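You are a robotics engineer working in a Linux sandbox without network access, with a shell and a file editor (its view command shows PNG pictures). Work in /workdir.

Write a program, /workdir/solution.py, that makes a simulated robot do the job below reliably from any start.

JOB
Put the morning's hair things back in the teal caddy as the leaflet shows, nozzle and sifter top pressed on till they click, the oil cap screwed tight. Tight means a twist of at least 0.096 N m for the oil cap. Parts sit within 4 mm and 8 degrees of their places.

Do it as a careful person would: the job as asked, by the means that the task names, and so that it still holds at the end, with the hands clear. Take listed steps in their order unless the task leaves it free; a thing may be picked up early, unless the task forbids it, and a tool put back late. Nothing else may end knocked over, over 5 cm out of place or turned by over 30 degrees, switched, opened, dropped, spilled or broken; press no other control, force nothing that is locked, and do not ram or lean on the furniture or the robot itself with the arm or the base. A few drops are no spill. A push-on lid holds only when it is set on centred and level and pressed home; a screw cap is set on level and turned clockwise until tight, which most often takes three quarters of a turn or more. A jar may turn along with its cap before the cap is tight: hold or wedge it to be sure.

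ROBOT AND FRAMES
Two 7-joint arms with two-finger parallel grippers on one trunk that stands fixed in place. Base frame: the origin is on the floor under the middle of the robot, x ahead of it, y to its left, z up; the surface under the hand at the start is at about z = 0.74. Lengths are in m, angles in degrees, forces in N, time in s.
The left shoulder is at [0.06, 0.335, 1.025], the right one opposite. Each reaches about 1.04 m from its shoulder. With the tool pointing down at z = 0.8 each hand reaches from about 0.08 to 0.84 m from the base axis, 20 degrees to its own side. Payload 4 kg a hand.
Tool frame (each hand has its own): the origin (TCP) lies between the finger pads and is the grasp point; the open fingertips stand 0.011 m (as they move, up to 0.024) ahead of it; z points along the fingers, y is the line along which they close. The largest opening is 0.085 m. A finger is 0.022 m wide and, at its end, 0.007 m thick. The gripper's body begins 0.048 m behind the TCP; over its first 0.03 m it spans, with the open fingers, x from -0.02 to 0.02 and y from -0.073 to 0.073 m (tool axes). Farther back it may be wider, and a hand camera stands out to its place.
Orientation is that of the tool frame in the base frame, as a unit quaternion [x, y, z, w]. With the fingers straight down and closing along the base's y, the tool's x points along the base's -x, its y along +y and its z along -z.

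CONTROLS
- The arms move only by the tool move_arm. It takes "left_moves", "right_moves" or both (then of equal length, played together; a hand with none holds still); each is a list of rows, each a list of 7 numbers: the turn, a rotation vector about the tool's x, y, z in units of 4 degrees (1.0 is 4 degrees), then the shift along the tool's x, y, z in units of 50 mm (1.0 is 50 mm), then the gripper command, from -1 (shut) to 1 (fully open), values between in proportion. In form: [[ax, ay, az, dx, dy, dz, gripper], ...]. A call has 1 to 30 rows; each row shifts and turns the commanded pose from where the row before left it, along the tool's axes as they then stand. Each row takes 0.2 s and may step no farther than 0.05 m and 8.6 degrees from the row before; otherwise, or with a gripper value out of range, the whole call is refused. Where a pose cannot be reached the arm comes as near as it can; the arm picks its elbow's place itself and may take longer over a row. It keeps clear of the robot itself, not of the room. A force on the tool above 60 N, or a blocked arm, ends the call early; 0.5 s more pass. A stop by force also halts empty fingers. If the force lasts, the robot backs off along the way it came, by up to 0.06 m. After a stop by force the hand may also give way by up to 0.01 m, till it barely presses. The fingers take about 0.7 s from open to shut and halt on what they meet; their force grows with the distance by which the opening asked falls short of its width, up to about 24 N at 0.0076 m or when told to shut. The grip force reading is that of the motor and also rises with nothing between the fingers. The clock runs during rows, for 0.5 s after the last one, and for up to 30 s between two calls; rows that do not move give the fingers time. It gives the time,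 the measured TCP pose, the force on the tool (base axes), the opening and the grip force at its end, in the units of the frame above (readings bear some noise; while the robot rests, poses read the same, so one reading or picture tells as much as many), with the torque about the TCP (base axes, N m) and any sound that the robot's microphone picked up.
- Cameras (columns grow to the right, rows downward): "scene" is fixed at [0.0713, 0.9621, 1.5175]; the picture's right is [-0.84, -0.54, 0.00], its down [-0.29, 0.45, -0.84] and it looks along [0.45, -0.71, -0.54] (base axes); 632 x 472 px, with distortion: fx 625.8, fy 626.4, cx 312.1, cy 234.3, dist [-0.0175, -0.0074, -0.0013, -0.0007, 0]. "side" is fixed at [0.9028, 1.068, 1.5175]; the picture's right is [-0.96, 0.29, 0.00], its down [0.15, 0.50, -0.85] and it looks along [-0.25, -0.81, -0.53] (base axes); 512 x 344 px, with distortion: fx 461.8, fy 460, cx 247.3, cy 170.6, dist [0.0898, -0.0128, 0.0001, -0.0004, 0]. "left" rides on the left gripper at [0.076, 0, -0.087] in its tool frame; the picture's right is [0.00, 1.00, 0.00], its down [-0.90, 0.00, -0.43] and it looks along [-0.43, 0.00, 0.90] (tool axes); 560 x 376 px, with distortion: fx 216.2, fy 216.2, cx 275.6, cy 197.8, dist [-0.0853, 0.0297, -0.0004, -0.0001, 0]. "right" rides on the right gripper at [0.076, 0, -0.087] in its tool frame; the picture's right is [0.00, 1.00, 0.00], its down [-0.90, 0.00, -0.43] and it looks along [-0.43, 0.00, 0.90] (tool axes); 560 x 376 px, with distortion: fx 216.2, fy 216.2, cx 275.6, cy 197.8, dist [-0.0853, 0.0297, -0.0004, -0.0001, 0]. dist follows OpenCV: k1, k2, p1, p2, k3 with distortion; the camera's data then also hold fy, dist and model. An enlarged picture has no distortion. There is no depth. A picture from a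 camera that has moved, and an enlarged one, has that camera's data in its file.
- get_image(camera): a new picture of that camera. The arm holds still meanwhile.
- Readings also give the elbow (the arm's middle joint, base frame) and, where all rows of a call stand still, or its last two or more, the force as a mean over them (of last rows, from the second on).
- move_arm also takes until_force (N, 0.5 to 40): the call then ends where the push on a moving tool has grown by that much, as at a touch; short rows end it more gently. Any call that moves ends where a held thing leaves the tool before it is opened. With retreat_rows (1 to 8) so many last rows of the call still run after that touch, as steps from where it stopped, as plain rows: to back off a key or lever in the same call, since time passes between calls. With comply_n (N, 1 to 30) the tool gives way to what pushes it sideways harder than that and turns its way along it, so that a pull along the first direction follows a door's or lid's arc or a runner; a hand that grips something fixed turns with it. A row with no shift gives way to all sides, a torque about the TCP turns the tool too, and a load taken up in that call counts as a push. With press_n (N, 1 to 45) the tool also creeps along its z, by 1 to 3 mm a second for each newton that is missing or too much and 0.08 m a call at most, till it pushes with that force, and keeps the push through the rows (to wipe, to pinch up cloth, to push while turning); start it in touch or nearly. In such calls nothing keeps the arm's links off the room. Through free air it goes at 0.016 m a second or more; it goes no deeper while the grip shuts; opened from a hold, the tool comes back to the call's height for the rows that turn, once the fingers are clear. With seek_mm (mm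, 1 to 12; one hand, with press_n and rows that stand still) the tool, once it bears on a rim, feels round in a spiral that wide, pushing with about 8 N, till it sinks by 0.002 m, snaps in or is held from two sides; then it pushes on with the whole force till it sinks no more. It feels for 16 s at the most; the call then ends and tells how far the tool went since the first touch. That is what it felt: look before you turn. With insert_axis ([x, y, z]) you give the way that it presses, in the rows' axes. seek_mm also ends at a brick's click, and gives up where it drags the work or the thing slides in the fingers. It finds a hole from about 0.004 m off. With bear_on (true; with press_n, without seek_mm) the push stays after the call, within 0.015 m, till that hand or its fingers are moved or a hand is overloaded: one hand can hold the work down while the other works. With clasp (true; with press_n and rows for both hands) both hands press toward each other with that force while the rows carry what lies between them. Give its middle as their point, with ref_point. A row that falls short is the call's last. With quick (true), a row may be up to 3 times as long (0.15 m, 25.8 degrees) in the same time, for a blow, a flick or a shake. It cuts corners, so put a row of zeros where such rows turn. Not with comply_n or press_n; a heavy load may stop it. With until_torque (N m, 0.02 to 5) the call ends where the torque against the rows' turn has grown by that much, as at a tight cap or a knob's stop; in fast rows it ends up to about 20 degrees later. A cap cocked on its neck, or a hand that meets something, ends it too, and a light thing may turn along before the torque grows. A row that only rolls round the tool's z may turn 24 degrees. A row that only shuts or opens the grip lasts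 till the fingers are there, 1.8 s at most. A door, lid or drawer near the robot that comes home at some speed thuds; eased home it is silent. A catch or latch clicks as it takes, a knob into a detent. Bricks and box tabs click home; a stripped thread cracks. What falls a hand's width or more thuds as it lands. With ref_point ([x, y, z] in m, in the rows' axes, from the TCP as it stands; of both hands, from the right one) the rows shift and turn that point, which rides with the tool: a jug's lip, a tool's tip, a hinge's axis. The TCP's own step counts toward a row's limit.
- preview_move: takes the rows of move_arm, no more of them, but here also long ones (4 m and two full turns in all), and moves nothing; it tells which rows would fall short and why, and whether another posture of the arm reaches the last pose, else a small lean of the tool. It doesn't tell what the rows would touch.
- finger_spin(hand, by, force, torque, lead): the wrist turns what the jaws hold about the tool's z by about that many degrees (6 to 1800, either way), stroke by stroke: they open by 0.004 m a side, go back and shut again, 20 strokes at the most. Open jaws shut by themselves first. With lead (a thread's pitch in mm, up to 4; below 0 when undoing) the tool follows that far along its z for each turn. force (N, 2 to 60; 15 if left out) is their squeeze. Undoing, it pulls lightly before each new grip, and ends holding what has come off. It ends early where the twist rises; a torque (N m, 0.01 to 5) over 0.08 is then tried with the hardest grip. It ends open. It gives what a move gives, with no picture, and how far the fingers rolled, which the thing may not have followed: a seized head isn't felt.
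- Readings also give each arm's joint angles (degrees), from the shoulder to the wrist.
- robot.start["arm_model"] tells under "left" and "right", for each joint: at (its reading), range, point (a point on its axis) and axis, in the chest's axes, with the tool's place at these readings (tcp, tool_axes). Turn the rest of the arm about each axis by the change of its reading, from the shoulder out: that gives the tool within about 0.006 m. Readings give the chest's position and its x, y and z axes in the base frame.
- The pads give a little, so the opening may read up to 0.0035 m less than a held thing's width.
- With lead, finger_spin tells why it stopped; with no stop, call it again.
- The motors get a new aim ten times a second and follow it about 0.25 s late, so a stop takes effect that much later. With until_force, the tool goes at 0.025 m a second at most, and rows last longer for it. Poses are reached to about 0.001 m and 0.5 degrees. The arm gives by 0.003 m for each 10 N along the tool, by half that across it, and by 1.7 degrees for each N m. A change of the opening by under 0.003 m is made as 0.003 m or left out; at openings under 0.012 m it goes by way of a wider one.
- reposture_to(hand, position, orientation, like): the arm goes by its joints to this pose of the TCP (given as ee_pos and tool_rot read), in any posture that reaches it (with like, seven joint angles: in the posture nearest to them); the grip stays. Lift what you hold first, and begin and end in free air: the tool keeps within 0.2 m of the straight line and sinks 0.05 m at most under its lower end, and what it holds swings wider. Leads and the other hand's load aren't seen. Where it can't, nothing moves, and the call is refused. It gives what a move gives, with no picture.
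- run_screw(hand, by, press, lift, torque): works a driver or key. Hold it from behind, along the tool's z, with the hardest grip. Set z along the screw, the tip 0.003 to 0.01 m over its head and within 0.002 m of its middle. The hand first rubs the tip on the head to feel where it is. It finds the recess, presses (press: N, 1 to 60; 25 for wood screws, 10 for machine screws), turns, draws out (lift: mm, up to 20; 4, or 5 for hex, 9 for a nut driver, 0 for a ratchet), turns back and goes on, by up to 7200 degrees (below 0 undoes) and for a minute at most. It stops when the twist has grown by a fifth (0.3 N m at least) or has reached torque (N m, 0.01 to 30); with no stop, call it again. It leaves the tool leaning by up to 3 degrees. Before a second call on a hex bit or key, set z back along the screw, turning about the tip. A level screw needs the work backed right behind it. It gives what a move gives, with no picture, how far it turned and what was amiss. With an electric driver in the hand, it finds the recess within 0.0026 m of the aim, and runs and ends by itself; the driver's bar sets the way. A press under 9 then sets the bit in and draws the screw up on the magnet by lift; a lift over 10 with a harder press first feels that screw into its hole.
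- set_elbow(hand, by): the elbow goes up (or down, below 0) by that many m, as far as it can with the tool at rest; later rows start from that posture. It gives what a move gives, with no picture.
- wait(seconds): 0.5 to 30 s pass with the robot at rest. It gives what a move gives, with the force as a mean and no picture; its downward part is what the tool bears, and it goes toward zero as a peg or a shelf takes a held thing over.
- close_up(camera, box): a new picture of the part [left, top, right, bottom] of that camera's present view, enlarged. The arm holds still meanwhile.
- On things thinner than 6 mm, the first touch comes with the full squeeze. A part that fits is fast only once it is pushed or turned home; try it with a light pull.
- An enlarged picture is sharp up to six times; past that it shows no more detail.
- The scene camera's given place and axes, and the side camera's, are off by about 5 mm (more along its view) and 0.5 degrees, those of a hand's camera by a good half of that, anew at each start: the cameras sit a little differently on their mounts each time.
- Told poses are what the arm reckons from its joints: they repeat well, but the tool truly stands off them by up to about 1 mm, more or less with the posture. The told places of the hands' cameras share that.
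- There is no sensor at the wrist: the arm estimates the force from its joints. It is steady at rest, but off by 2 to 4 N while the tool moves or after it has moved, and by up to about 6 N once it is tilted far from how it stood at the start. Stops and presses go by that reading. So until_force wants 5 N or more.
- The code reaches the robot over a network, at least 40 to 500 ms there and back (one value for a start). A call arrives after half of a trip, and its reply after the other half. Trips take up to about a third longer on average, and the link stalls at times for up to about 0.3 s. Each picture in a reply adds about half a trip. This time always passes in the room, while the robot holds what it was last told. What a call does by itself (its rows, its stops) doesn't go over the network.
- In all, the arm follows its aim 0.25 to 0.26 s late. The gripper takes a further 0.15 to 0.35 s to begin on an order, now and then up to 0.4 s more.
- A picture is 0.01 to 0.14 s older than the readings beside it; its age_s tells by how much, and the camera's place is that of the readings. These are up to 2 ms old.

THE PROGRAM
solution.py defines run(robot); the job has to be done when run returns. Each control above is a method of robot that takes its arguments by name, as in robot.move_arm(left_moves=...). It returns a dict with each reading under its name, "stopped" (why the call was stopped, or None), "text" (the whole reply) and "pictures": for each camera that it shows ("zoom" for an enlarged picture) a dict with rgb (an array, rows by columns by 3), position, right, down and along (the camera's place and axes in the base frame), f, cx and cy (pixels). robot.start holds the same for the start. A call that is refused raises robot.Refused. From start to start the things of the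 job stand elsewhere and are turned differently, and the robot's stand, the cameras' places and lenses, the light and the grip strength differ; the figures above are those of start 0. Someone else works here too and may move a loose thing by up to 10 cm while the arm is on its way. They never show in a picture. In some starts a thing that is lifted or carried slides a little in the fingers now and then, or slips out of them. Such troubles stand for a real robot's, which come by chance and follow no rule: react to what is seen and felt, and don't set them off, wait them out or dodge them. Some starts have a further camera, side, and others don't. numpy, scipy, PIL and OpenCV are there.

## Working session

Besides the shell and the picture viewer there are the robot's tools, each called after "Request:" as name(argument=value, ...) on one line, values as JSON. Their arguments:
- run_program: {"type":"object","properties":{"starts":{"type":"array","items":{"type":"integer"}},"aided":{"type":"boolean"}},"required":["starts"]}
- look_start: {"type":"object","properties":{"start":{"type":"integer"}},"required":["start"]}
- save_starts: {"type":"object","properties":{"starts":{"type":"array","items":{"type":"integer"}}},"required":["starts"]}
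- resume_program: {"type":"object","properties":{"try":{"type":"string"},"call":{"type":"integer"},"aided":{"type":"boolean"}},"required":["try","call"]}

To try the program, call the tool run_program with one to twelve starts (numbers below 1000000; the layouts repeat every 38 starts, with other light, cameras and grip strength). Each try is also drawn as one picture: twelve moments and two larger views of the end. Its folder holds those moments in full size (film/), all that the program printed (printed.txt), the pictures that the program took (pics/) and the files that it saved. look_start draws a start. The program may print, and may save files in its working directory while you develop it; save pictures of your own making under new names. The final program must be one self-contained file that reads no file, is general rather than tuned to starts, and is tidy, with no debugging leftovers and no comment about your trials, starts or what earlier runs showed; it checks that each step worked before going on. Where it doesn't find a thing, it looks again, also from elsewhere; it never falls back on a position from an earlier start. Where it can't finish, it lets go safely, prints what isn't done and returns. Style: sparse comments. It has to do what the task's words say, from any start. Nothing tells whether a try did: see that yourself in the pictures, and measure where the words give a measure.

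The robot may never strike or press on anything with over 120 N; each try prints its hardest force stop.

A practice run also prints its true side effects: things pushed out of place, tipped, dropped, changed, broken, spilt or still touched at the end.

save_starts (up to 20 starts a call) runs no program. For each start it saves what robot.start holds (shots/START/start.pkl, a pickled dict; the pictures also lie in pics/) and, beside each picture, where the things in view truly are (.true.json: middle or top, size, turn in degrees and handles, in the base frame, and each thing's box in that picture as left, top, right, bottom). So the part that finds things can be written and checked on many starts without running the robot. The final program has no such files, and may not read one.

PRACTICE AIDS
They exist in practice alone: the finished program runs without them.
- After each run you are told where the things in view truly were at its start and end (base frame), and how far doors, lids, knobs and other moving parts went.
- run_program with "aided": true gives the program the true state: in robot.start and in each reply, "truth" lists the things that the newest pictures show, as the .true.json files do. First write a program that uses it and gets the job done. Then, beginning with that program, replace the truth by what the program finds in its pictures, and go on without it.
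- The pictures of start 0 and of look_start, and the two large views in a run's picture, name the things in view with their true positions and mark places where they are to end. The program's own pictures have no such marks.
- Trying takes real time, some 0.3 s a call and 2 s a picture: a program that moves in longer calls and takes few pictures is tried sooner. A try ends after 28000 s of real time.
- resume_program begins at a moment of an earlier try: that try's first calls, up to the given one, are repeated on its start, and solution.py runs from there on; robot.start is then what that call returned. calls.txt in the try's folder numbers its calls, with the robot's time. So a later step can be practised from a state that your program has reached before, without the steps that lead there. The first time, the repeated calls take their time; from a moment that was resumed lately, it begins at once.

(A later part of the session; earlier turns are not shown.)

```bash
cd /workdir; sed -n 420,700p src/f_job.py; cat src/d_things.py
```

```text
        views = [self.look_at(arm.name, thing) for arm in (giver, taker)]
        thing.pose = fit(views, thing, thing.pose, (2, 0.7, 2, 1, 2, 1), taker.pose)
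        self.park(giver)

    def insert(self, arm, spin):
        thing = arm.held

        def tool(height):
            return along(Z, height) @ about_seat() @ inv(thing.local)

        def about_seat():
            return upright(thing.seat) @ about(Z, spin)

        self.travel(arm, tool(thing.depth + HOVER))
        for height in HOVER, 8:
            arm.go(tool(thing.depth + height))
            mouth = thing.seat @ along(Z, min(thing.depth, 12) if thing.parent is not self.caddy else thing.depth)
            points = apply(mouth, np.transpose(grid((-45, 45), (-45, 45), (0,))))
            view = self.look(arm.name, np.vstack([points, apply(thing.pose, thing.skin[thing.skin[:, Z] < 90])]))
            self.measure_seat(thing, view)
            self.measure_held(arm, view)
        arm.go(tool(thing.depth + 4), 0.5)
        arm.heard = ''
        arm.feel(tool(-2), 7, 6)
        clicks = thing.joint == 'click'
        short = thing.pose[Z, 3] - thing.seat[Z, 3]
        if clicks and not arm.clicked or short > 4:
            arm.press(26 if clicks else 10, 3 * (short > 4))
            short = thing.pose[Z, 3] - thing.seat[Z, 3]
            if not clicks and 4 < short < thing.depth - 3:
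                arm.feel(along(Z, -short - 2) @ arm.aim, 10, 6)
        short = thing.pose[Z, 3] - thing.seat[Z, 3]
        if short > (thing.depth - 2 if clicks else 4) and not arm.clicked:
            arm.move([along(Z, thing.depth + HOVER - short) @ arm.aim], 15)
            raise Trouble(f'the {thing.name} did not go in')
        self.release(arm)
        thing.pose = about_seat()
        self.settle(thing)
        thing.fast |= clicks and arm.clicked
        self.check_seated(arm, thing)

    @staticmethod
    def settle(thing):
        thing.ride_on(thing.parent)
        thing.lost, thing.placed, thing.fast = False, True, thing.joint is None

    def height_in_seat(self, thing, views, least):
        """How far over its seat the thing is, or None if the pictures do not show it there."""
        others = self.around(thing)
        T = fit(views, thing, thing.pose, (0.7, 0.7, 3 if thing.joint else 1, 0.7, 0.7, 1.5), thing.pose, others)
        shown = max(edge_match([view], thing, T, others) for view in views) > least
        return T[Z, 3] - thing.seat[Z, 3] if shown and norm((T - thing.seat)[:2, 3]) < 4 else None

    def check_seated(self, arm, thing):
        views = [self.look_at(arm.name, thing, 20)]
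        height = self.height_in_seat(thing, views, 0.4)
        if height is None:
            height = self.height_in_seat(thing, views + [self.look_at(name, thing, 20) for name in self.fixed], 0.3)
        if height is None:
            thing.ride_on(None)
            thing.lost, thing.placed = True, False
            raise Trouble(f'the {thing.name} does not sit in its place')
        return height

    def true_up(self, thing):
        """Check which way a printed thing in the caddy faces, and set that right."""
        for _ in range(5):
            self.find_front(thing)
            error = wrap(turn_of(inv(thing.seat) @ thing.pose)[Z], thing.symmetry)
            if abs(error) < 3.5 or not thing.facing_known:
                thing.pose = thing.seat
                return
            if thing.step:
                thing.placed = False
                thing.ride_on(None)
                raise Trouble(f'the {thing.name} faces the wrong way')
            grips, turns = thing.top, about(Z, np.linspace(0, np.clip(-error, -60, 60), 5))
            costs = {arm: np.max([self.rate_grips(arm, thing, T @ grips.poses, grips, 0, grips.cost)
                                  for T in thing.pose @ turns], 0) for arm in self.arms}
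            arm = min(costs, key=lambda arm: costs[arm].min())
            grip = grips.poses[costs[arm].argmin()]
            self.travel(arm, thing.pose @ grip @ along(Z, -grips.back), 70)
            self.measure_seat(thing, self.look_at(arm.name, thing, 45))
            self.close_on(arm, thing, grips, grip)
            arm.move(thing.pose @ turns @ grip)
            self.release(arm)
            thing.pose = thing.pose @ turns[-1]
        raise Trouble(f'the {thing.name} could not be turned to the front')

    def press_home(self, thing):
        """Press on a push-on part's top with shut fingers."""
        grips = thing.top
        tools = (pose(at=thing.seat[:3, 3]) @ along(Z, thing.height) @ about(Z, grips.spin)
                 @ about(Y, 180 + grips.pitch) @ along(Z, -fingertip(0)))
        costs = {arm: self.rate(arm, along(Z, 30) @ tools, 0, [self.other(arm)], cost=grips.cost) for arm in self.arms}
        arm = min(costs, key=lambda arm: costs[arm].min())
        tool = tools[costs[arm].argmin()]
        self.travel(arm, along(Z, 45) @ tool, 70)
        self.check_seated(arm, thing)
        arm.grip(0)
        arm.heard = ''
        arm.feel(along(Z, -2) @ tool)
        arm.press(34)
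        arm.move([along(Z, 45) @ tool], 20)
        arm.grip(70)
        thing.fast = self.check_seated(arm, thing) < 1.5 or arm.clicked
        if not thing.fast:
            raise Trouble(f'the {thing.name} did not click')

    def screw(self, cap):
        """Turn the cap clockwise, stroke by stroke, until it bears a twist well over the one asked for."""
        arm, grip, span = self.choose_arc(cap)
        self.travel(arm, cap.seat @ grip @ along(Z, -cap.top.back), 60)
        self.measure_seat(cap, self.look_at(arm.name, cap, 45))
        sunk, width = np.clip(-self.check_seated(arm, cap), 0, 5), cap.top.width
        seat, firm, slack = upright(cap.seat), 0, []

        def stroke(angles):
            return seat @ along(Z, -np.minimum(sunk + angles * THREAD / 360, 5.5)) @ about(Z, -angles) @ grip

        arm.asked = width + 2 * PLAY
        arm.feel(stroke(0))
        for _ in range(2400 // span):
            arm.go(stroke(0), 1.2)
            slack.append(arm.torque[Z])
            arm.grip(firm)
            if abs(arm.opening - width) > 4:
                raise Trouble('the fingers did not close on the oil cap')
            if arm.squeeze > 30:
                firm = width - 6.7
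                arm.grip(firm)
            arm.move(stroke(np.linspace(0, span - 15, span // 8)[1:]), until_torque=0.2)
            gone, twists = wrap(-turn_of(arm.pose @ inv(stroke(0)))[Z] - 120) + 120, []
            if arm.stopped or sunk >= 5:
                for more in 7, 14, 21:
                    arm.move([stroke(gone + more)])
                    twists.append(arm.torque[Z])
                gone += more
            arm.grip(width + 2 * PLAY)
            slack.append(arm.torque[Z])
            sunk = min(sunk + gone * THREAD / 360, 5)
            if twists and np.mean(twists) - np.mean(slack) > 1.6 * TIGHT and sunk > 3:
                break
            arm.move(seat @ along(Z, -sunk) @ about(Z, np.linspace(-gone, 0, int(gone / 8) + 2)[1:]) @ grip)
        else:
            raise Trouble('the oil cap did not get tight')
        arm.move([arm.aim @ along(Z, -cap.top.back)], 25)
        cap.pose = cap.seat @ along(Z, -5)
        if self.check_seated(arm, cap) > -2:
            raise Trouble('the oil cap has not run down its thread')
        cap.fast = True

    def advance(self, thing):
        """Do the next thing that brings an item nearer to its place; returns whether it is there."""
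        arm = next((arm for arm in self.arms if arm.held), None)
        if self.caddy.lost or thing.lost:
            self.find_again(self.caddy if self.caddy.lost else thing)
        elif thing.placed and thing.fast:
            if thing.printed or thing.joint and thing.parent.symmetry == 360:
                self.true_up(thing if thing.printed else thing.parent)
            return True
        elif thing.placed:
            self.screw(thing) if thing.joint == 'screw' else self.press_home(thing)
        elif arm is None:
            self.pick(thing)
        elif arm.grips is thing.top:
            spin = self.choose_seat(arm, thing) if thing.facing_known else None
            self.set_down(arm) if spin is None else self.insert(arm, spin)
        else:
            handover = self.choose_handover(arm, thing)
            self.hand_over(arm, *handover) if handover else self.set_down(arm)
        return False

    def recover(self):
        """Open the empty hands and draw them back."""
        for arm in self.arms:
            if not arm.held and arm.pose[Z, 3] < 1000:
                arm.grip(max(arm.opening + 14, 40))
                arm.move([arm.aim @ along(Z, -50)], 20)

    def put(self, thing):
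        troubles = 0
        for _ in range(40):
            try:
                if self.advance(thing):
                    return
            except (Trouble, self.robot.Refused) as trouble:
                troubles += 1
                if troubles > 7:
                    raise
                print(f'Trying again: {trouble}.')
                self.recover()
        raise Trouble(f'the {thing.name} could not be put back')

    def lay_aside(self, arm):
        """Get a held thing onto the table in any way."""
        try:
            self.set_down(arm)
        except Trouble:
            if arm.held:
                spot = np.array([420, -300 * np.sign(self.caddy.pose[Y, 3] - 60), 1000])
                self.drive(arm, pose(at=spot - arm.aim[:3, 3]) @ arm.aim)
                arm.feel(along(Z, TABLE - 1000) @ arm.aim)
                self.release(arm)

    def withdraw(self):
        self.recover()
        for arm in sorted(self.arms, key=lambda arm: not arm.held):
            if arm.held:
                self.lay_aside(arm)
            self.park(arm)

    def review(self):
        """A last look at everything that has been put back."""
        caddy = self.caddy
        self.look_from(caddy.centre + [0, 0, 50], 330)
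        views = [self.look_at(name, caddy, 110) for name in self.watchers()]
        caddy.pose = fit(views, caddy, caddy.pose, (2, 2, 0.3, 0.01, 0.01, 1), others=self.around(caddy))
        for thing in self.items:
            covered = any(item.parent is thing.parent and item.joint == 'screw' for item in self.items)
            if not (covered and thing.joint == 'click') and self.height_in_seat(thing, views, 0.25) is None:
                thing.placed = False

    def do(self):
        self.calibrate()
        self.survey()
        for thing in self.items:
            self.put(thing)
        self.review()


def run(robot):
    job = Job(robot)
    for step in job.do, job.withdraw:
        try:
            step()
        except (Trouble, robot.Refused) as trouble:
            print(f'Giving up: {trouble}.')
    undone = [item.name for item in job.items if not (item.placed and item.fast)]
    print('Not done: ' + ', '.join(undone) + '.' if undone else 'Everything is back in the caddy.')


# ---------------------------------------------------------------- the things

class Grips:
    """Tool poses in a thing's frame: turned about its axis by spin, and by pitch about the closing line.

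    The axis passes between the pads at the given height, inset from the fingertips.
    """

    def __init__(self, width, back, spin, pitch, height, inset, cost):
        self.width, self.back, self.spin, self.pitch, self.cost = width, back, spin, pitch, cost
        self.poses = along(Z, height) @ about(Z, spin) @ about(Y, 180 + pitch) @ along(Z, inset - fingertip(width))


class Item(Thing):
    """A thing that goes in the caddy.

    seat: where its foot ends on its parent; depth: how far it travels from first contact; symmetry: the
    least turn that leaves it as the leaflet shows. top and side: the grip's width, the least height of
    the pads (top) or their height (side), and the spins that suit.
    """

    def __init__(self, name, parts, colour, parent, seat, depth, top, side, symmetry=15, joint=None, printed=False,
                 **more):
        super().__init__(name, parts, colour, **more)
        self.parent, self.offset, self.depth, self.symmetry = parent, pose(at=seat), depth, symmetry
        self.printed, self.facing_known = printed, not printed
        self.joint, self.placed, self.fast = joint, False, False
        width, low, spins = top
        inset = min(15, (self.height - low) / 2 - 3)
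        spin, pitch = grid(spins, np.arange(-32, 33, 8))
        rise = inset * np.cos(np.radians(pitch)) + 11 * np.abs(np.sin(np.radians(pitch)))
        back, cost = self.height - low + 25, (pitch / 9) ** 2
        self.top = Grips(width, back, spin, pitch, low + rise, inset, cost)
        self.under = Grips(width, 50, spin, 180 + pitch, min(low + 6, 16) - rise, inset, cost)
        width, height, spins = side
        spin, way, lean, inset = grid(spins, (-90, 90), (-20, -10, 0, 10, 20), (14, 9, 6, 3.5, 1.5))
        self.side = Grips(width, 65, spin, way + lean, height, inset, (lean / 9) ** 2 + 12 / inset)
        self.skin = np.vstack([apply(centre, [(x, y, z) for z in np.linspace(-c, c, int(c / 7) + 2) for x, y in (
            (a, 0), (0, b), (-a, 0), (0, -b), *[(i * (a - 0.3 * r), j * (b - 0.3 * r)) for i in (-1, 1) for j in (-1, 1)])])
            for centre, (a, b, c), r in (part.box for part in self.parts)])

    @property
    def seat(self):
        return self.parent.pose @ self.offset

    def grips_at(self, T):
        return self.top if T[Z, Z] > 0.7 else self.under if T[Z, Z] < -0.7 else self.side


def catalogue():
    """The caddy, the wooden rest, and the items in the leaflet's order."""
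    any_way, square = np.arange(0, 360, 15), np.arange(0, 360, 90)
    caddy = Thing('caddy', [block([(120, 70, 2), (120, 70, 13.5)], corner=2), well(-82, -30, 42, 20.5, 20.5),
                            well(0, -34, 34, 26.8), well(82, -30, 42, 21.8), well(-45, 42, 69, 8.8),
                            well(45, 42, 59, 11.8, 3.8, wall=5)], (140, 178, 0.12), step=180, levels=[0])
    rest = Thing('wooden rest', [block([(50, 90, 0), (50, 90, 6)])], ((26, 42, 0.2), (208, 245, 0.2)), step=180, levels=[0])
    bottle = Item('oil bottle', [pebble(19.8, 86, 3), lathe([(10.1, 86), (10.1, 108), (6.1, 108), (5, 70)])],
                  (8, 32, 0.45), caddy, (-82, -30, 14), 28, (40, 56, square), (40, 24, square), 180, printed=True,
                  rests=('stand', 'back'), step=90)
    nozzle = Item('nozzle', [lathe([(5, 0), (6.2, 1.5), (6.2, 7), (10.2, 7), (10.2, 10), (6, 10), (6, 21), (1.9, 29)])],
                  (90, 138, 0.22), bottle, (0, 0, 101), 7, (12.5, 12, any_way), (20.4, -0.5, any_way),
                  joint='click', rests=('stand', 'nose'))
    cap = Item('oil cap', [lathe([(14.7, 0), (14.7, 42.5), (13.2, 44)])], (35, 58, 0.45),
               bottle, (0, 0, 96), 34, (29, 20, any_way), (29, 5, any_way), joint='screw', rests=('stand', 'back', 'head'))
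    shaker = Item('powder shaker', [lathe([(21, 1), (21, 106), (17, 106), (17, 117), (13.4, 117), (13.4, 95)])],
                  None, caddy, (82, -30, 14), 28, (42, 74, any_way), (42, 40, any_way), 360, printed=True,
                  rests=('stand', 'back'))
    sifter = Item('sifter top', [lathe([(21, 0), (21, 18), (19, 20)])], (322, 355, 0.22),
                  shaker, (0, 0, 106), 11, (42, 2.5, any_way), (42, 0, any_way), joint='click', rests=('stand', 'back', 'head'))
    jar = Item('hair band jar', [lathe([(26.9, 45.5), (26.9, 56.3), (25.6, 58)])], (177, 198, 0.35),
               caddy, (0, -34, 14), 20, (54, 40, any_way), (51, 20, any_way),
               vague=[lathe([(25.7, 0), (25.7, 45.5)])], rests=('stand', 'back', 'head'))
    brush = Item('hairbrush', [lathe([(6.2, 0), (8, 1.7), (8, 98)]), oval([(23, 39.6, 0.5), (23, 39.6, 7.7)], 129.8)],
                 (8, 30, 0.45), caddy, (-45, 42, 14), 55, (46, 115, (90, 270)), (16, 66, any_way), 360,
                 vague=[oval([(20, 34, -17), (19, 34, 0.5)], 130)], rests=('back', 'face'), step=360)
    comb = Item('comb', [block([(8, 3, 0), (11, 3, 3), (11, 3, 78)]), block([(5.7, 3, 78), (5.7, 3, 175)], x=-5.3)],
                (208, 245, 0.25), caddy, (45, 42, 14), 45, (6, 140, (0, 180)), (22, 62, (90, 270)), 360,
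                vague=[block([(14.3, 2, 79), (14.3, 2, 174)], x=14.7)], rests=('back', 'face'), step=360, levels=(0, 16))
    return caddy, rest, [bottle, nozzle, cap, shaker, sifter, jar, brush, comb]
```

```bash
cd /workdir; cat src/e_plan.py; cat dev/dbg.py; cat dev/lg.sh
```

```text
# ---------------------------------------------------------------- planning

class Planner:
    """Knows what stands where, and chooses grips, viewpoints and paths that keep clear of it."""

    def __init__(self, arms):
        self.arms, self.shunned = arms, []
        self.caddy, self.board, self.items = catalogue()
        self.fence_in(740, -370, 2000)
        self.fences.append((pose(at=(700, 0, TABLE)), np.array([450, 900, 135]), 0))

    def fence_in(self, back, right, left):
        """Stand-ins for what surrounds the things: the leaning leaflet, the wall and the rollers."""
        self.back = back
        leaflet = pose((0, 20, 0), (back, 0, TABLE)) @ pose(at=(100, 0, 140))
        wall = min(right - 100, -470, self.arms[1].pose[Y, 3] - 110)
        self.fences = [(leaflet, np.array([100, 1500, 145]), 0),
                       (pose(at=(500, wall - 100, 1000)), np.array([1000, 100, 1000]), 0),
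                       (pose(at=(700, left + 300, TABLE)), np.array([250, 300, 64]), 0)]

    def other(self, arm):
        return self.arms[arm is self.arms[0]]

    def ground(self, points):
        if self.board.local is None:
            return TABLE
        flat = np.concatenate([points[..., :2], np.full_like(points[..., 2:], TABLE)], -1)
        return TABLE + 6 * (box_distance(flat, self.board.boxes()[0]) < 6)

    def room(self, arm, centres, radii, skip=()):
        """Each sphere's distance from the things and the other arm, and its height over the table."""
        boxes = self.fences + [box for thing in (self.caddy, *self.items) if thing.local is not None
                               and thing is not arm.held and thing not in skip for box in thing.boxes()]
        gap = np.min([box_distance(centres, box) for box in boxes], 0)
        if self.other(arm) not in skip:
            others, sizes = self.other(arm).spheres(load=False)
            squares = np.sum(centres ** 2, -1)[..., None] + np.sum(others ** 2, -1) - 2 * centres @ others.T
            gap = np.minimum(gap, np.min(np.sqrt(np.abs(squares)) - sizes * 1.3, -1))
        return gap - radii, centres[..., Z] - radii - self.ground(centres)

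    def rate(self, arm, tools, opening=None, skip=(), load=True, cost=0):
        """Add the cost of each tool pose: infinite where it is out of reach or touches something."""
        cost = cost + np.zeros(len(tools))
        for failed in (tool for hand, tool in self.shunned if hand is arm):
            cost += 60 * np.exp(-np.dot((1 / 100, 1 / 20), apart(failed, tools)))
        open_ = np.flatnonzero(np.isfinite(cost))
        if len(open_):
            joints = arm.natural(tools[open_])
            cost[open_] += arm.strain(joints)
            joints, open_ = joints[np.isfinite(cost[open_])], open_[np.isfinite(cost[open_])]
        if len(open_):
            gap, height = (values.min(-1) for values in
                           self.room(arm, *arm.spheres(joints, opening, tools[open_], load), skip))
            cost[open_] += np.where((gap > 2) & (height > 1), (np.maximum(0, 25 - gap) / 7) ** 2, np.inf)
        return cost

    def rate_grips(self, arm, thing, tools, grips, lift, cost):
        """The cost of gripping at these poses, of backing off from them and of lifting straight up."""
        skip = thing, self.other(arm), *(item for item in self.items if item.base is thing or item is thing.parent)
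        return np.max([self.rate(arm, poses, grips.width + 2 * PLAY, skip, False, cost) for poses in (
            tools, tools @ along(Z, -grips.back), along(Z, lift) @ tools)], 0)

    def rate_pick(self, arm, thing, T):
        grips = thing.grips_at(T)
        tools = T @ grips.poses
        steep = np.where(tools[:, Z, Z] < -0.78, grips.cost + (tools[:, Z, Y] / 0.1) ** 2, np.inf)
        return self.rate_grips(arm, thing, tools, grips, self.lift(thing, T), steep)

    def lift(self, thing, T):
        return 25 + thing.depth * (norm(T[:3, 3] - thing.seat[:3, 3]) < thing.depth + 10)

    def rate_place(self, arm, thing):
        """For each top grip, the cost of the best way to bring the thing to its seat."""
        grips = thing.top
        cost = self.rate_grips(arm, thing, thing.seat @ grips.poses, grips, thing.depth + HOVER, grips.cost)
        alike = (grips.pitch[:, None] == grips.pitch) & ((grips.spin[:, None] - grips.spin) % thing.symmetry == 0)
        return np.where(alike, cost, np.inf).min(1)

    def choose_pick(self, thing, T, places=None):
        """The hand and grip that get the thing home most easily: at once, by a handover, or by setting it down."""
        places = places or {arm: self.rate_place(arm, thing) for arm in self.arms}
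        grips, options = thing.grips_at(T), []
        for arm in self.arms:
            onward = places[arm] if grips is thing.top else places[self.other(arm)].min()
            cost = self.rate_pick(arm, thing, T) + np.minimum(onward if thing.facing_known else np.inf, DETOUR)
            cost += np.abs(np.nan_to_num(arm.natural(T @ grips.poses)[:, 6]) - arm.joints[6]) / 150
            options.append((cost.min() - arm.side * T[Y, 3] / 150, arm, cost.argmin()))
        cost, arm, k = min(options, key=lambda option: option[0])
        return cost, arm, grips, grips.poses[k]

    def choose_seat(self, arm, thing):
        """The turn on its seat with which the held thing is best brought home, or None."""
        spins = np.arange(0, 360, thing.symmetry)
        tools = thing.seat @ about(Z, spins) @ inv(thing.local)
        cost = self.rate_grips(arm, thing, tools, thing.top, thing.depth + HOVER, 0)
        cost += np.abs(np.nan_to_num(arm.natural(tools)[:, 6]) - arm.joints[6]) / 100
        return spins[cost.argmin()] if np.isfinite(cost.min()) else None

    def choose_stand(self, arm, thing, rest):
        """Where and how turned to set the held thing down, so that it is easy to go on from there."""
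        x, y = grid(np.arange(400, 640, 30), np.arange(-300, 360, 30))
        spots = pose(at=np.c_[x, y, np.zeros(len(x))])
        spots = spots[np.argsort(np.hypot(x - 470, y - np.clip(self.caddy.pose[Y, 3], -50, 100)))]
        places, options = {hand: self.rate_place(hand, thing) for hand in self.arms}, []
        for spin in np.arange(0, 360, 30):
            poses = spots @ about(Z, spin) @ rest
            skin = apply(poses, thing.skin)
            free = self.room(arm, skin, 0, [self.other(arm)])[0].min(1) > 30
            free &= box_distance(skin, self.board.boxes()[0]).min(1) > 20
            poses = poses[free & (skin[..., X].min(1) > 335)][:20]
            tools = poses @ inv(thing.local)
            cost = self.rate_grips(arm, thing, tools, arm.grips, 25, np.arange(len(poses)) / 4)
            if np.isfinite(cost).any():
                T = poses[cost.argmin()]
                options.append((cost.min() + min(self.choose_pick(thing, T, places)[0], 3 * DETOUR), T))
        if not options:
            raise Trouble(f'there is no room to set the {thing.name} down')
        return min(options, key=lambda option: option[0])[1]

    def choose_handover(self, giver, thing):
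        """The giver's pose and the taker's grip for passing the thing from a side grip to a top grip, or None."""
        taker, grips = self.other(giver), thing.top
        hand, holding = hand_spheres(grips.width + 2 * PLAY), hand_spheres(giver.opening)
        gaps = norm(apply(thing.local @ grips.poses, hand[:, :3])[:, :, None] - holding[:, :3], axis=-1)
        gaps = (gaps - hand[:, 3, None] - holding[:, 3]).min((1, 2))
        onward = self.rate_place(taker, thing) + np.where(gaps > 1, (np.maximum(0, 12 - gaps) / 3) ** 2, np.inf)
        tilt, heading, roll, y, z = grid((30, 50, 70, 90), (50, 90, 130), np.arange(0, 360, 20), (-90, 0, 90), (910, 1000))
        tools = (pose(at=np.c_[np.full(len(y), 450), y, z]) @ about(Z, -giver.side * heading)
                 @ about(Y, 180 - tilt) @ about(Z, roll))
        own = self.rate(giver, tools, skip=[taker], cost=(z - 910) / 45)
        own = self.rate(giver, tools @ along(Z, -70), 85, [taker], False, own)
        options = []
        for k in np.argsort(onward)[:6]:
            takes = tools @ thing.local @ grips.poses[k]
            cost = own + onward[k]
            for back in (0, grips.back):
                cost = self.rate(taker, takes @ along(Z, -back), 85, [thing, giver], False, cost)
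            options.append((cost.min(), tools[cost.argmin()], grips.poses[k]))
        cost, tool, grip = min(options, key=lambda option: option[0])
        return (tool, grip) if np.isfinite(cost) else None

    def choose_view(self, arm, point, distance, liking):
        """A tool pose from which the camera sees the point. liking: a cost from the rays and the joint angles."""
        spin, pitch, ahead, aside, farther = grid(np.arange(0, 360, 20), (-25, 0, 25), (2, 16), (-30, 0, 30), (1, 1.3, 1.7))
        tools = about(Z, spin) @ about(Y, 180 + pitch)
        rays = np.c_[-np.tan(np.radians(ahead)), np.tan(np.radians(aside)), np.ones(len(spin))]
        rays = (tools[:, :3, :3] @ rays[..., None])[..., 0] / norm(rays, axis=1, keepdims=True)
        tools[:, :3, 3] = point - distance * farther[:, None] * rays - tools[:, :3, :3] @ arm.lens[:3, 3]
        joints = np.nan_to_num(arm.natural(tools))
        cost = liking(rays, joints) + 8 * (farther - 1) + np.abs(joints - arm.joints).max(1) / 100
        cost = self.rate(arm, tools, cost=cost + 10 * (tools[:, X, 3] < 300))
        return cost.min(), tools[cost.argmin()]

    def choose_arc(self, thing):
        """The hand, its first grip and the angle for the longest easy clockwise stroke about the thing's axis."""
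        grips, options = thing.top, []
        for arm in self.arms:
            tools = thing.seat @ grips.poses
            cost, rolls = self.rate_grips(arm, thing, tools, grips, 0, grips.cost), arm.natural(tools)[:, 6]
            for pitch in np.unique(grips.pitch):
                ring = np.flatnonzero(grips.pitch == pitch)[::-1]
                for first, length in zip(*grid(range(len(ring)), range(4, 15))):
                    arc = np.take(ring, range(first, first + length), mode='wrap')
                    if np.abs(np.diff(rolls[arc])).max() < 60:
                        options.append((cost[arc].max() + 100 / length, arm, arc))
        cost, arm, arc = min(options, key=lambda option: option[0], default=(np.inf, None, None))
        if np.isinf(cost):
            raise Trouble(f'neither hand can turn the {thing.name}')
        return arm, grips.poses[arc[0]], 15 * (len(arc) - 1)

    def route(self, arm, goal, opening):
        """Joint angles, row by row, for a way up, across and down to the goal."""
        def raised(tool, height, reach):
            tool = along(Z, max(0, height - tool[Z, 3])) @ tool
            wrist = apply(tool, [arm.wrist])[0] - arm.shoulder
            beyond = 1 - np.sqrt(max(reach ** 2 - wrist[Z] ** 2, 200 ** 2)) / norm(wrist[:2])
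            return pose(at=-max(0, beyond) * wrist * [1, 1, 0]) @ tool

        distance, angle = apart(arm.aim, goal)
        near = distance < 130 and angle < 30
        level = min(max(arm.aim[Z, 3], goal[Z, 3]), 960) if near or arm.held else 905
        best = -np.inf, None
        for rise, reach in [(-400, 800)] * int(near) + [(r, 722) for r in (0, 30, 60, 100, 150)] + [
                (r, reach) for reach in (650, 560) for r in (0, 50, 100, 160, 220)]:
            stops = arm.natural(np.array([arm.aim, raised(arm.aim, level + rise, reach),
                                          raised(goal, level + rise, reach), goal]))
            stops[0] = np.where(np.isnan(stops[0]), arm.joints, stops[0])
            if np.isnan(stops).any():
                continue
            for k, like in (0, arm.joints), (1, stops[0]), (2, stops[3]):
                stops[k, 6] = like[6] + wrap(stops[k, 6] - like[6])
            joints = self.sampled(arm, stops, 20, 5)
            tools = arm.forward(joints)[0]
            gap = np.minimum(*self.room(arm, *arm.spheres(joints, max(arm.opening, opening))))
            gone = np.r_[0, np.cumsum(np.dot((1, 2), apart(tools[:-1], tools[1:])))][:, None]
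            needed = np.minimum(np.minimum(gap[0] + gone / 4, gap[-1] + (gone[-1] - gone) / 4), 25) - 3
            margin = min(np.min(gap - needed), -10 if np.isinf(arm.strain(stops[1:3])).any() else np.inf)
            if margin > best[0]:
                best = margin, stops
            if best[0] > 0:
                break
        if best[0] < -14:
            raise Trouble(f'there is no clear way for the {arm.name} hand')
        return self.sampled(arm, best[1], 30 if arm.held else 42, 7.6)

    @staticmethod
    def sampled(arm, stops, stride, turn):
        """Evenly spaced postures from stop to stop."""
        path = [stops[:1]]
        for a, b in zip(stops, stops[1:]):
            shares = np.linspace(0, 1, 13)
            tools = arm.forward(a + np.outer(shares, b - a))[0]
            distance, angle = apart(tools[:-1], tools[1:])
            gone = np.r_[0, np.cumsum(np.maximum(distance / stride, angle / turn))]
            marks = np.linspace(0, gone[-1], int(gone[-1] + 0.95) + 1)[1:]
            path.append(a + np.outer(np.interp(marks, gone, shares), b - a))
        return np.vstack(path)
"""Debug wrapper: logs calls, saves overlays and job snapshots, compares with truth when aided."""
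import sys, os, time, pickle, functools, traceback
sys.path[:0] = ['/workdir/dev', '/workdir']
import numpy as np, cv2
import main as M
from main import *
N={'caddy':'hair care caddy','wooden rest':'wooden rest','oil bottle':'coconut oil bottle','nozzle':'dripper nozzle','oil cap':'oil cap','powder shaker':'powder shaker','sifter top':'sifter top','hair band jar':'hair band jar','hairbrush':'small hairbrush','comb':'wide-tooth comb'}
np.set_printoptions(precision=1, suppress=True, linewidth=200)
S = dict(depth=0, t=0, call=0, truth={}, ov=0, job=None, log=None, snap=0)
def log(*a):
    if S['log']:
        print('%6.1f c%-3d' % (S['t'], S['call']), '  ' * S['depth'], *a, file=S['log'], flush=True)
def note_truth(r):
    t = r.get('truth')
    if isinstance(t, dict): t = t.get('things', t)
    for x in t or []:
        if isinstance(x, dict): S['truth'][x['name']] = dict(x, at=S['t'])
class Proxy:
    def __init__(s, robot):
        s._r = robot; s.start = robot.start; s.Refused = robot.Refused; note_truth(robot.start)
    def __getattr__(s, name):
        if name.startswith('_'): raise AttributeError(name)
        f = getattr(s._r, name)
        def call(**k):
            S['call'] += 1
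            d = ' '.join(f'{a}={len(v) if a.endswith("moves") else np.round(v,2).tolist() if not isinstance(v,str) else v}' for a, v in k.items())
            try: r = f(**k)
            except Exception as e:
                log('!!', name, d, 'REFUSED', e); raise
            S['t'] = r.get('time_s', S['t']); note_truth(r)
            h = 'left' if 'left_moves' in k or k.get('hand') == 'left' else 'right' if 'right_moves' in k or k.get('hand') == 'right' else None
            x = ''
            if h: x = f"-> {1000*np.array(r[h+'_ee_pos'])} o={1000*r[h+'_opening']:.1f} F={np.array(r[h+'_force'])} Tz={r[h+'_wrist_torque'][2]:.2f} q={np.round(r[h+'_joint angles']).astype(int)}"
            extra = [l for l in r.get('text', '').split('\n') if l.strip() and not l.startswith(('time_s', 'left_', 'right_', 'chest', 'truth'))]
            log('>', name, d, x, ('STOP ' + str(r['stopped'])) if r.get('stopped') else '', '|'.join(extra)[:300] if name not in ('get_image', 'close_up') else '')
            return r
        return call
def err(th):
    tr = S['truth'].get(N[th.name])
    if tr is None or th.local is None: return ''
    T = th.pose; c = apply(T, [(th.points.min(0) + th.points.max(0)) / 2])[0]
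    ye = wrap(np.degrees(np.arctan2(T[1, 0], T[0, 0])) - tr['yaw'], 360 if th.name in('caddy','powder shaker') else 180 if th.step == 90 else th.step) if th.step or th.name == 'powder shaker' else 0
    return f"[{th.name} at {c} err {c - 1000*np.array(tr['centre'])} yaw_err {ye:.1f} tilt {angle_between(T[:3,2],np.array([0,0,1.])):.1f}/{tr['tilt']} age {S['t']-tr['at']:.0f}]"
def draw(view, thing, T, im, colour, others=(), k=1):
    try: _, px, _ = view.outline(thing, T, others)
    except Exception: return
    for u, v in px[::2]: cv2.circle(im, (int((u + .5) * k * 8 - 4), int((v + .5) * k * 8 - 4)), 7, colour, -1, cv2.LINE_AA, 3)
def overlay(tag, views, items):
    ims = []
    for v in views[:4]:
        im = np.ascontiguousarray(v.rgb[..., ::-1]).copy()
        for th, T, col, others in items: draw(v, th, T, im, col, others)
        ims.append(cv2.resize(im, (int(im.shape[1] * 376 / im.shape[0]), 376)))
    S['ov'] += 1; name = 'ov/%03d_%s.jpg' % (S['ov'], tag.replace(' ', '_'))
    cv2.imwrite(name, np.hstack(ims)); return name
def _vstate(s):
    d = dict(s.__dict__); d.pop('smooth'); d['masks'] = {}; d['rgb'] = cv2.imencode('.png', s.rgb)[1]; d['clear'] = np.packbits(s.clear); return d
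def _vset(s, d):
    s.__dict__.update(d); s.rgb = cv2.imdecode(d['rgb'], 1); s.clear = np.unpackbits(d['clear'])[:s.rgb.shape[0]*s.rgb.shape[1]].reshape(s.rgb.shape[:2]) > 0
    s.smooth = cv2.GaussianBlur(np.log(s.rgb.astype(np.float32) + 25), (0, 0), 0.8)
View.__getstate__, View.__setstate__ = _vstate, _vset
View.__copy__ = lambda s: (lambda n: (n.__dict__.update(s.__dict__), n)[1])(object.__new__(View))
Arm.__getstate__ = lambda s: {k: v for k, v in s.__dict__.items() if k != 'robot'}
def snap(tag, job, args, keep=False):
    S['snap'] += 1; name = 'snap/%03d_%s.pkl' % (S['snap'], tag)
    state = {k: v for k, v in job.__dict__.items() if k != 'robot' and (keep or k not in ('views',))}
    try: pickle.dump((state, args, S['truth']), open(name, 'wb'))
    except Exception as e: return 'nosnap'
    return name
def load(name):
    state, args, truth = pickle.load(open(name, 'rb')); job = object.__new__(Job); job.__dict__.update(state); S['truth'] = truth; S['job'] = job
    caddy, board, items = catalogue(); job.__dict__.setdefault('shunned', [])
    for old, new in zip((job.caddy, job.board, *job.items), (caddy, board, *items)):
        keep = {k: v for k, v in old.__dict__.items() if k in ('base', 'local', 'lost', 'parent', 'placed', 'fast', 'facing_known')}
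        for arm in job.arms:
            for g in ('top', 'side', 'under'):
                if getattr(arm, 'grips', 0) is getattr(old, g, None): arm.grips = getattr(new, g)
        old.__dict__.update(new.__dict__); old.__dict__.update(keep)
    for n, v in job.first.items(): v.camera.noise = 0.15 if n in ('left', 'right') else 0.5
    return job, args
def short(a):
    if isinstance(a, (Thing, Arm)): return a.name
    if isinstance(a, np.ndarray): return str(a[:3, 3] if a.shape == (4, 4) else a if a.size < 8 else a.shape)
    if isinstance(a, (tuple, list)): return '(' + ','.join(map(short, a[:5])) + ')'
    if isinstance(a, (float, np.floating)): return '%.2f' % a
    return str(a) if isinstance(a, (int, str, bool, type(None), np.integer, np.bool_)) else type(a).__name__
def traced(cls, name, snapped):
    f = getattr(cls, name)
    @functools.wraps(f)
    def g(self, *a, **k):
        if name.startswith('choose') and S.get('inplan'): return f(self, *a, **k)
        s = snap(name, self, a, name in ('survey', 'search', 'find_front')) if snapped else ''
        log(name, *map(short, a), s); S['depth'] += 1; t0 = time.process_time()
        if name.startswith('choose'): S['inplan'] = True
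        try: r = f(self, *a, **k)
        except Exception as e:
            log('raised', type(e).__name__, e); raise
        finally:
            S['depth'] -= 1
            if name.startswith('choose'): S['inplan'] = False
        things = [x for x in a if isinstance(x, Thing)] + [x.held for x in a if isinstance(x, Arm) and x.held]
        if name in ('calibrate', 'measure_seat'): things = [self.caddy] + [t.parent for t in things if t.parent is not self.caddy]
        if name == 'survey':
            for th in (self.caddy, self.board, *self.items): log('  ', err(th))
            for i in range(0, len(self.views), 4):
                overlay('survey', self.views[i:i+4], [(th, th.pose, (0, 0, 255), ()) for th in (self.caddy, self.board, *self.items)])
        if name == 'calibrate':
            for n, v in self.first.items(): log('  mount', n, turn_of(v.camera.mount).round(2).tolist(), v.camera.mount[:3, 3])
        if r is not None or things: log('=', name, short(r), 'cpu %.1f' % (time.process_time() - t0), *([] if name.startswith('choose') else map(err, things)))
        return r
    setattr(cls, name, g)
def install():
    if S.get('done'): return
    S['done'] = True
    quiet = {'spheres','around','look','look_at','possible','other','ground','room','rate','rate_grips','rate_pick','rate_place','lift','sampled','play','found','watchers','settle','height_in_seat','fence_in','park','travel','route','choose_view'}
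    for cls in (Planner, Job):
        for name, f in list(vars(cls).items()):
            if callable(f) and not isinstance(f, staticmethod) and not name.startswith('_') and name not in quiet:
                traced(cls, name, name.startswith(('measure', 'read_', 'choose', 'check', 'notice', 'survey')))
    route = Planner.route
    def r2(self, *a):
        try: return route(self, *a)
        except Trouble:
            log('route failed', snap('route', self, a)); raise
    Planner.route = r2
    fit0 = M.fit
    def fit2(views, thing, T, spread, axes=None, others=()):
        R = fit0(views, thing, T, spread, axes, others)
        n = overlay(thing.name, views, [(thing, T, (255, 128, 0), others), (thing, R, (0, 0, 255), others)])
        D = inv(T @ thing.middle) @ R @ thing.middle
        log('fit', thing.name, 'moved', D[:3, 3], turn_of(D), 'match', [round(float(edge_match([v], thing, R, others)), 2) for v in views], n)
        return R
    M.fit = fit2
def run(robot):
    for d in ('ov', 'snap'): os.makedirs(d, exist_ok=True)
    S.update(depth=0, t=0, call=0, truth={}, ov=0, snap=0, log=open('log.txt', 'w'))
    install(); t0 = time.time()
    try: M.run(Proxy(robot))
    except Exception:
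        log(traceback.format_exc()); print(traceback.format_exc().strip().split('\n')[-1] if 'Trouble' in traceback.format_exc()[-200:] else traceback.format_exc()[-500:])
    print('sim %.0f s, real %.0f s, calls %d' % (S['t'], time.time() - t0, S['call']))
def resume(robot, name):
    for d in ('ov', 'snap'): os.makedirs(d, exist_ok=True)
    S.update(depth=0, t=0, call=0, truth={}, ov=0, snap=0, log=open('log.txt', 'w'))
    install(); job, args = load(name); job.robot = Proxy(robot)
    job.views = getattr(job, 'views', [])
    for arm in job.arms: arm.robot = job.robot
    return job, args
#!/bin/sh
# usage: lg.sh TRY from_call to_call [all]
f=$(ls -d /workdir/runs/$1*|head -1)/log.txt
sed -E 's/ (left|right) joints allow a turn[^]]*\]//; s/; the commanded pose (is now the measured one|now lies on the row.s line, as far along as the tool got)//g; s/\|stopped in row.*//; s/stopped in row ([0-9]+) \((left|right) hand\): /r\1 /; s/the force on the tool changed by as much as was asked/touch/; s/snap\///; s/ cpu [0-9.]+//; s/ age 0//; s/ +/ /g; s/\[ /[/g; s/move_arm //; s/_moves//; s/ov\///; s/\.(jpg|pkl)//' $f | awk -v a=$2 -v b=$3 '{c=substr($2,2)+0; if ($2 ~ /^c[0-9]+$/ && c>=a && c<=b) print}' | uniq | if [ -z "$4" ]; then grep -vE ' (= )?(take|advance|close_on|release|measure_held|measure_seat|look_from|sweep|notice|drive|pick|inspect|recover) |> (close_up|get_image)|fit caddy|c[0-9]+ (measure|check_seated|choose_seat) ' | sed -E 's/ Tz=[-0-9.]+//'; else cat; fi | cut -d' ' -f3- | cut -c1-200
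```

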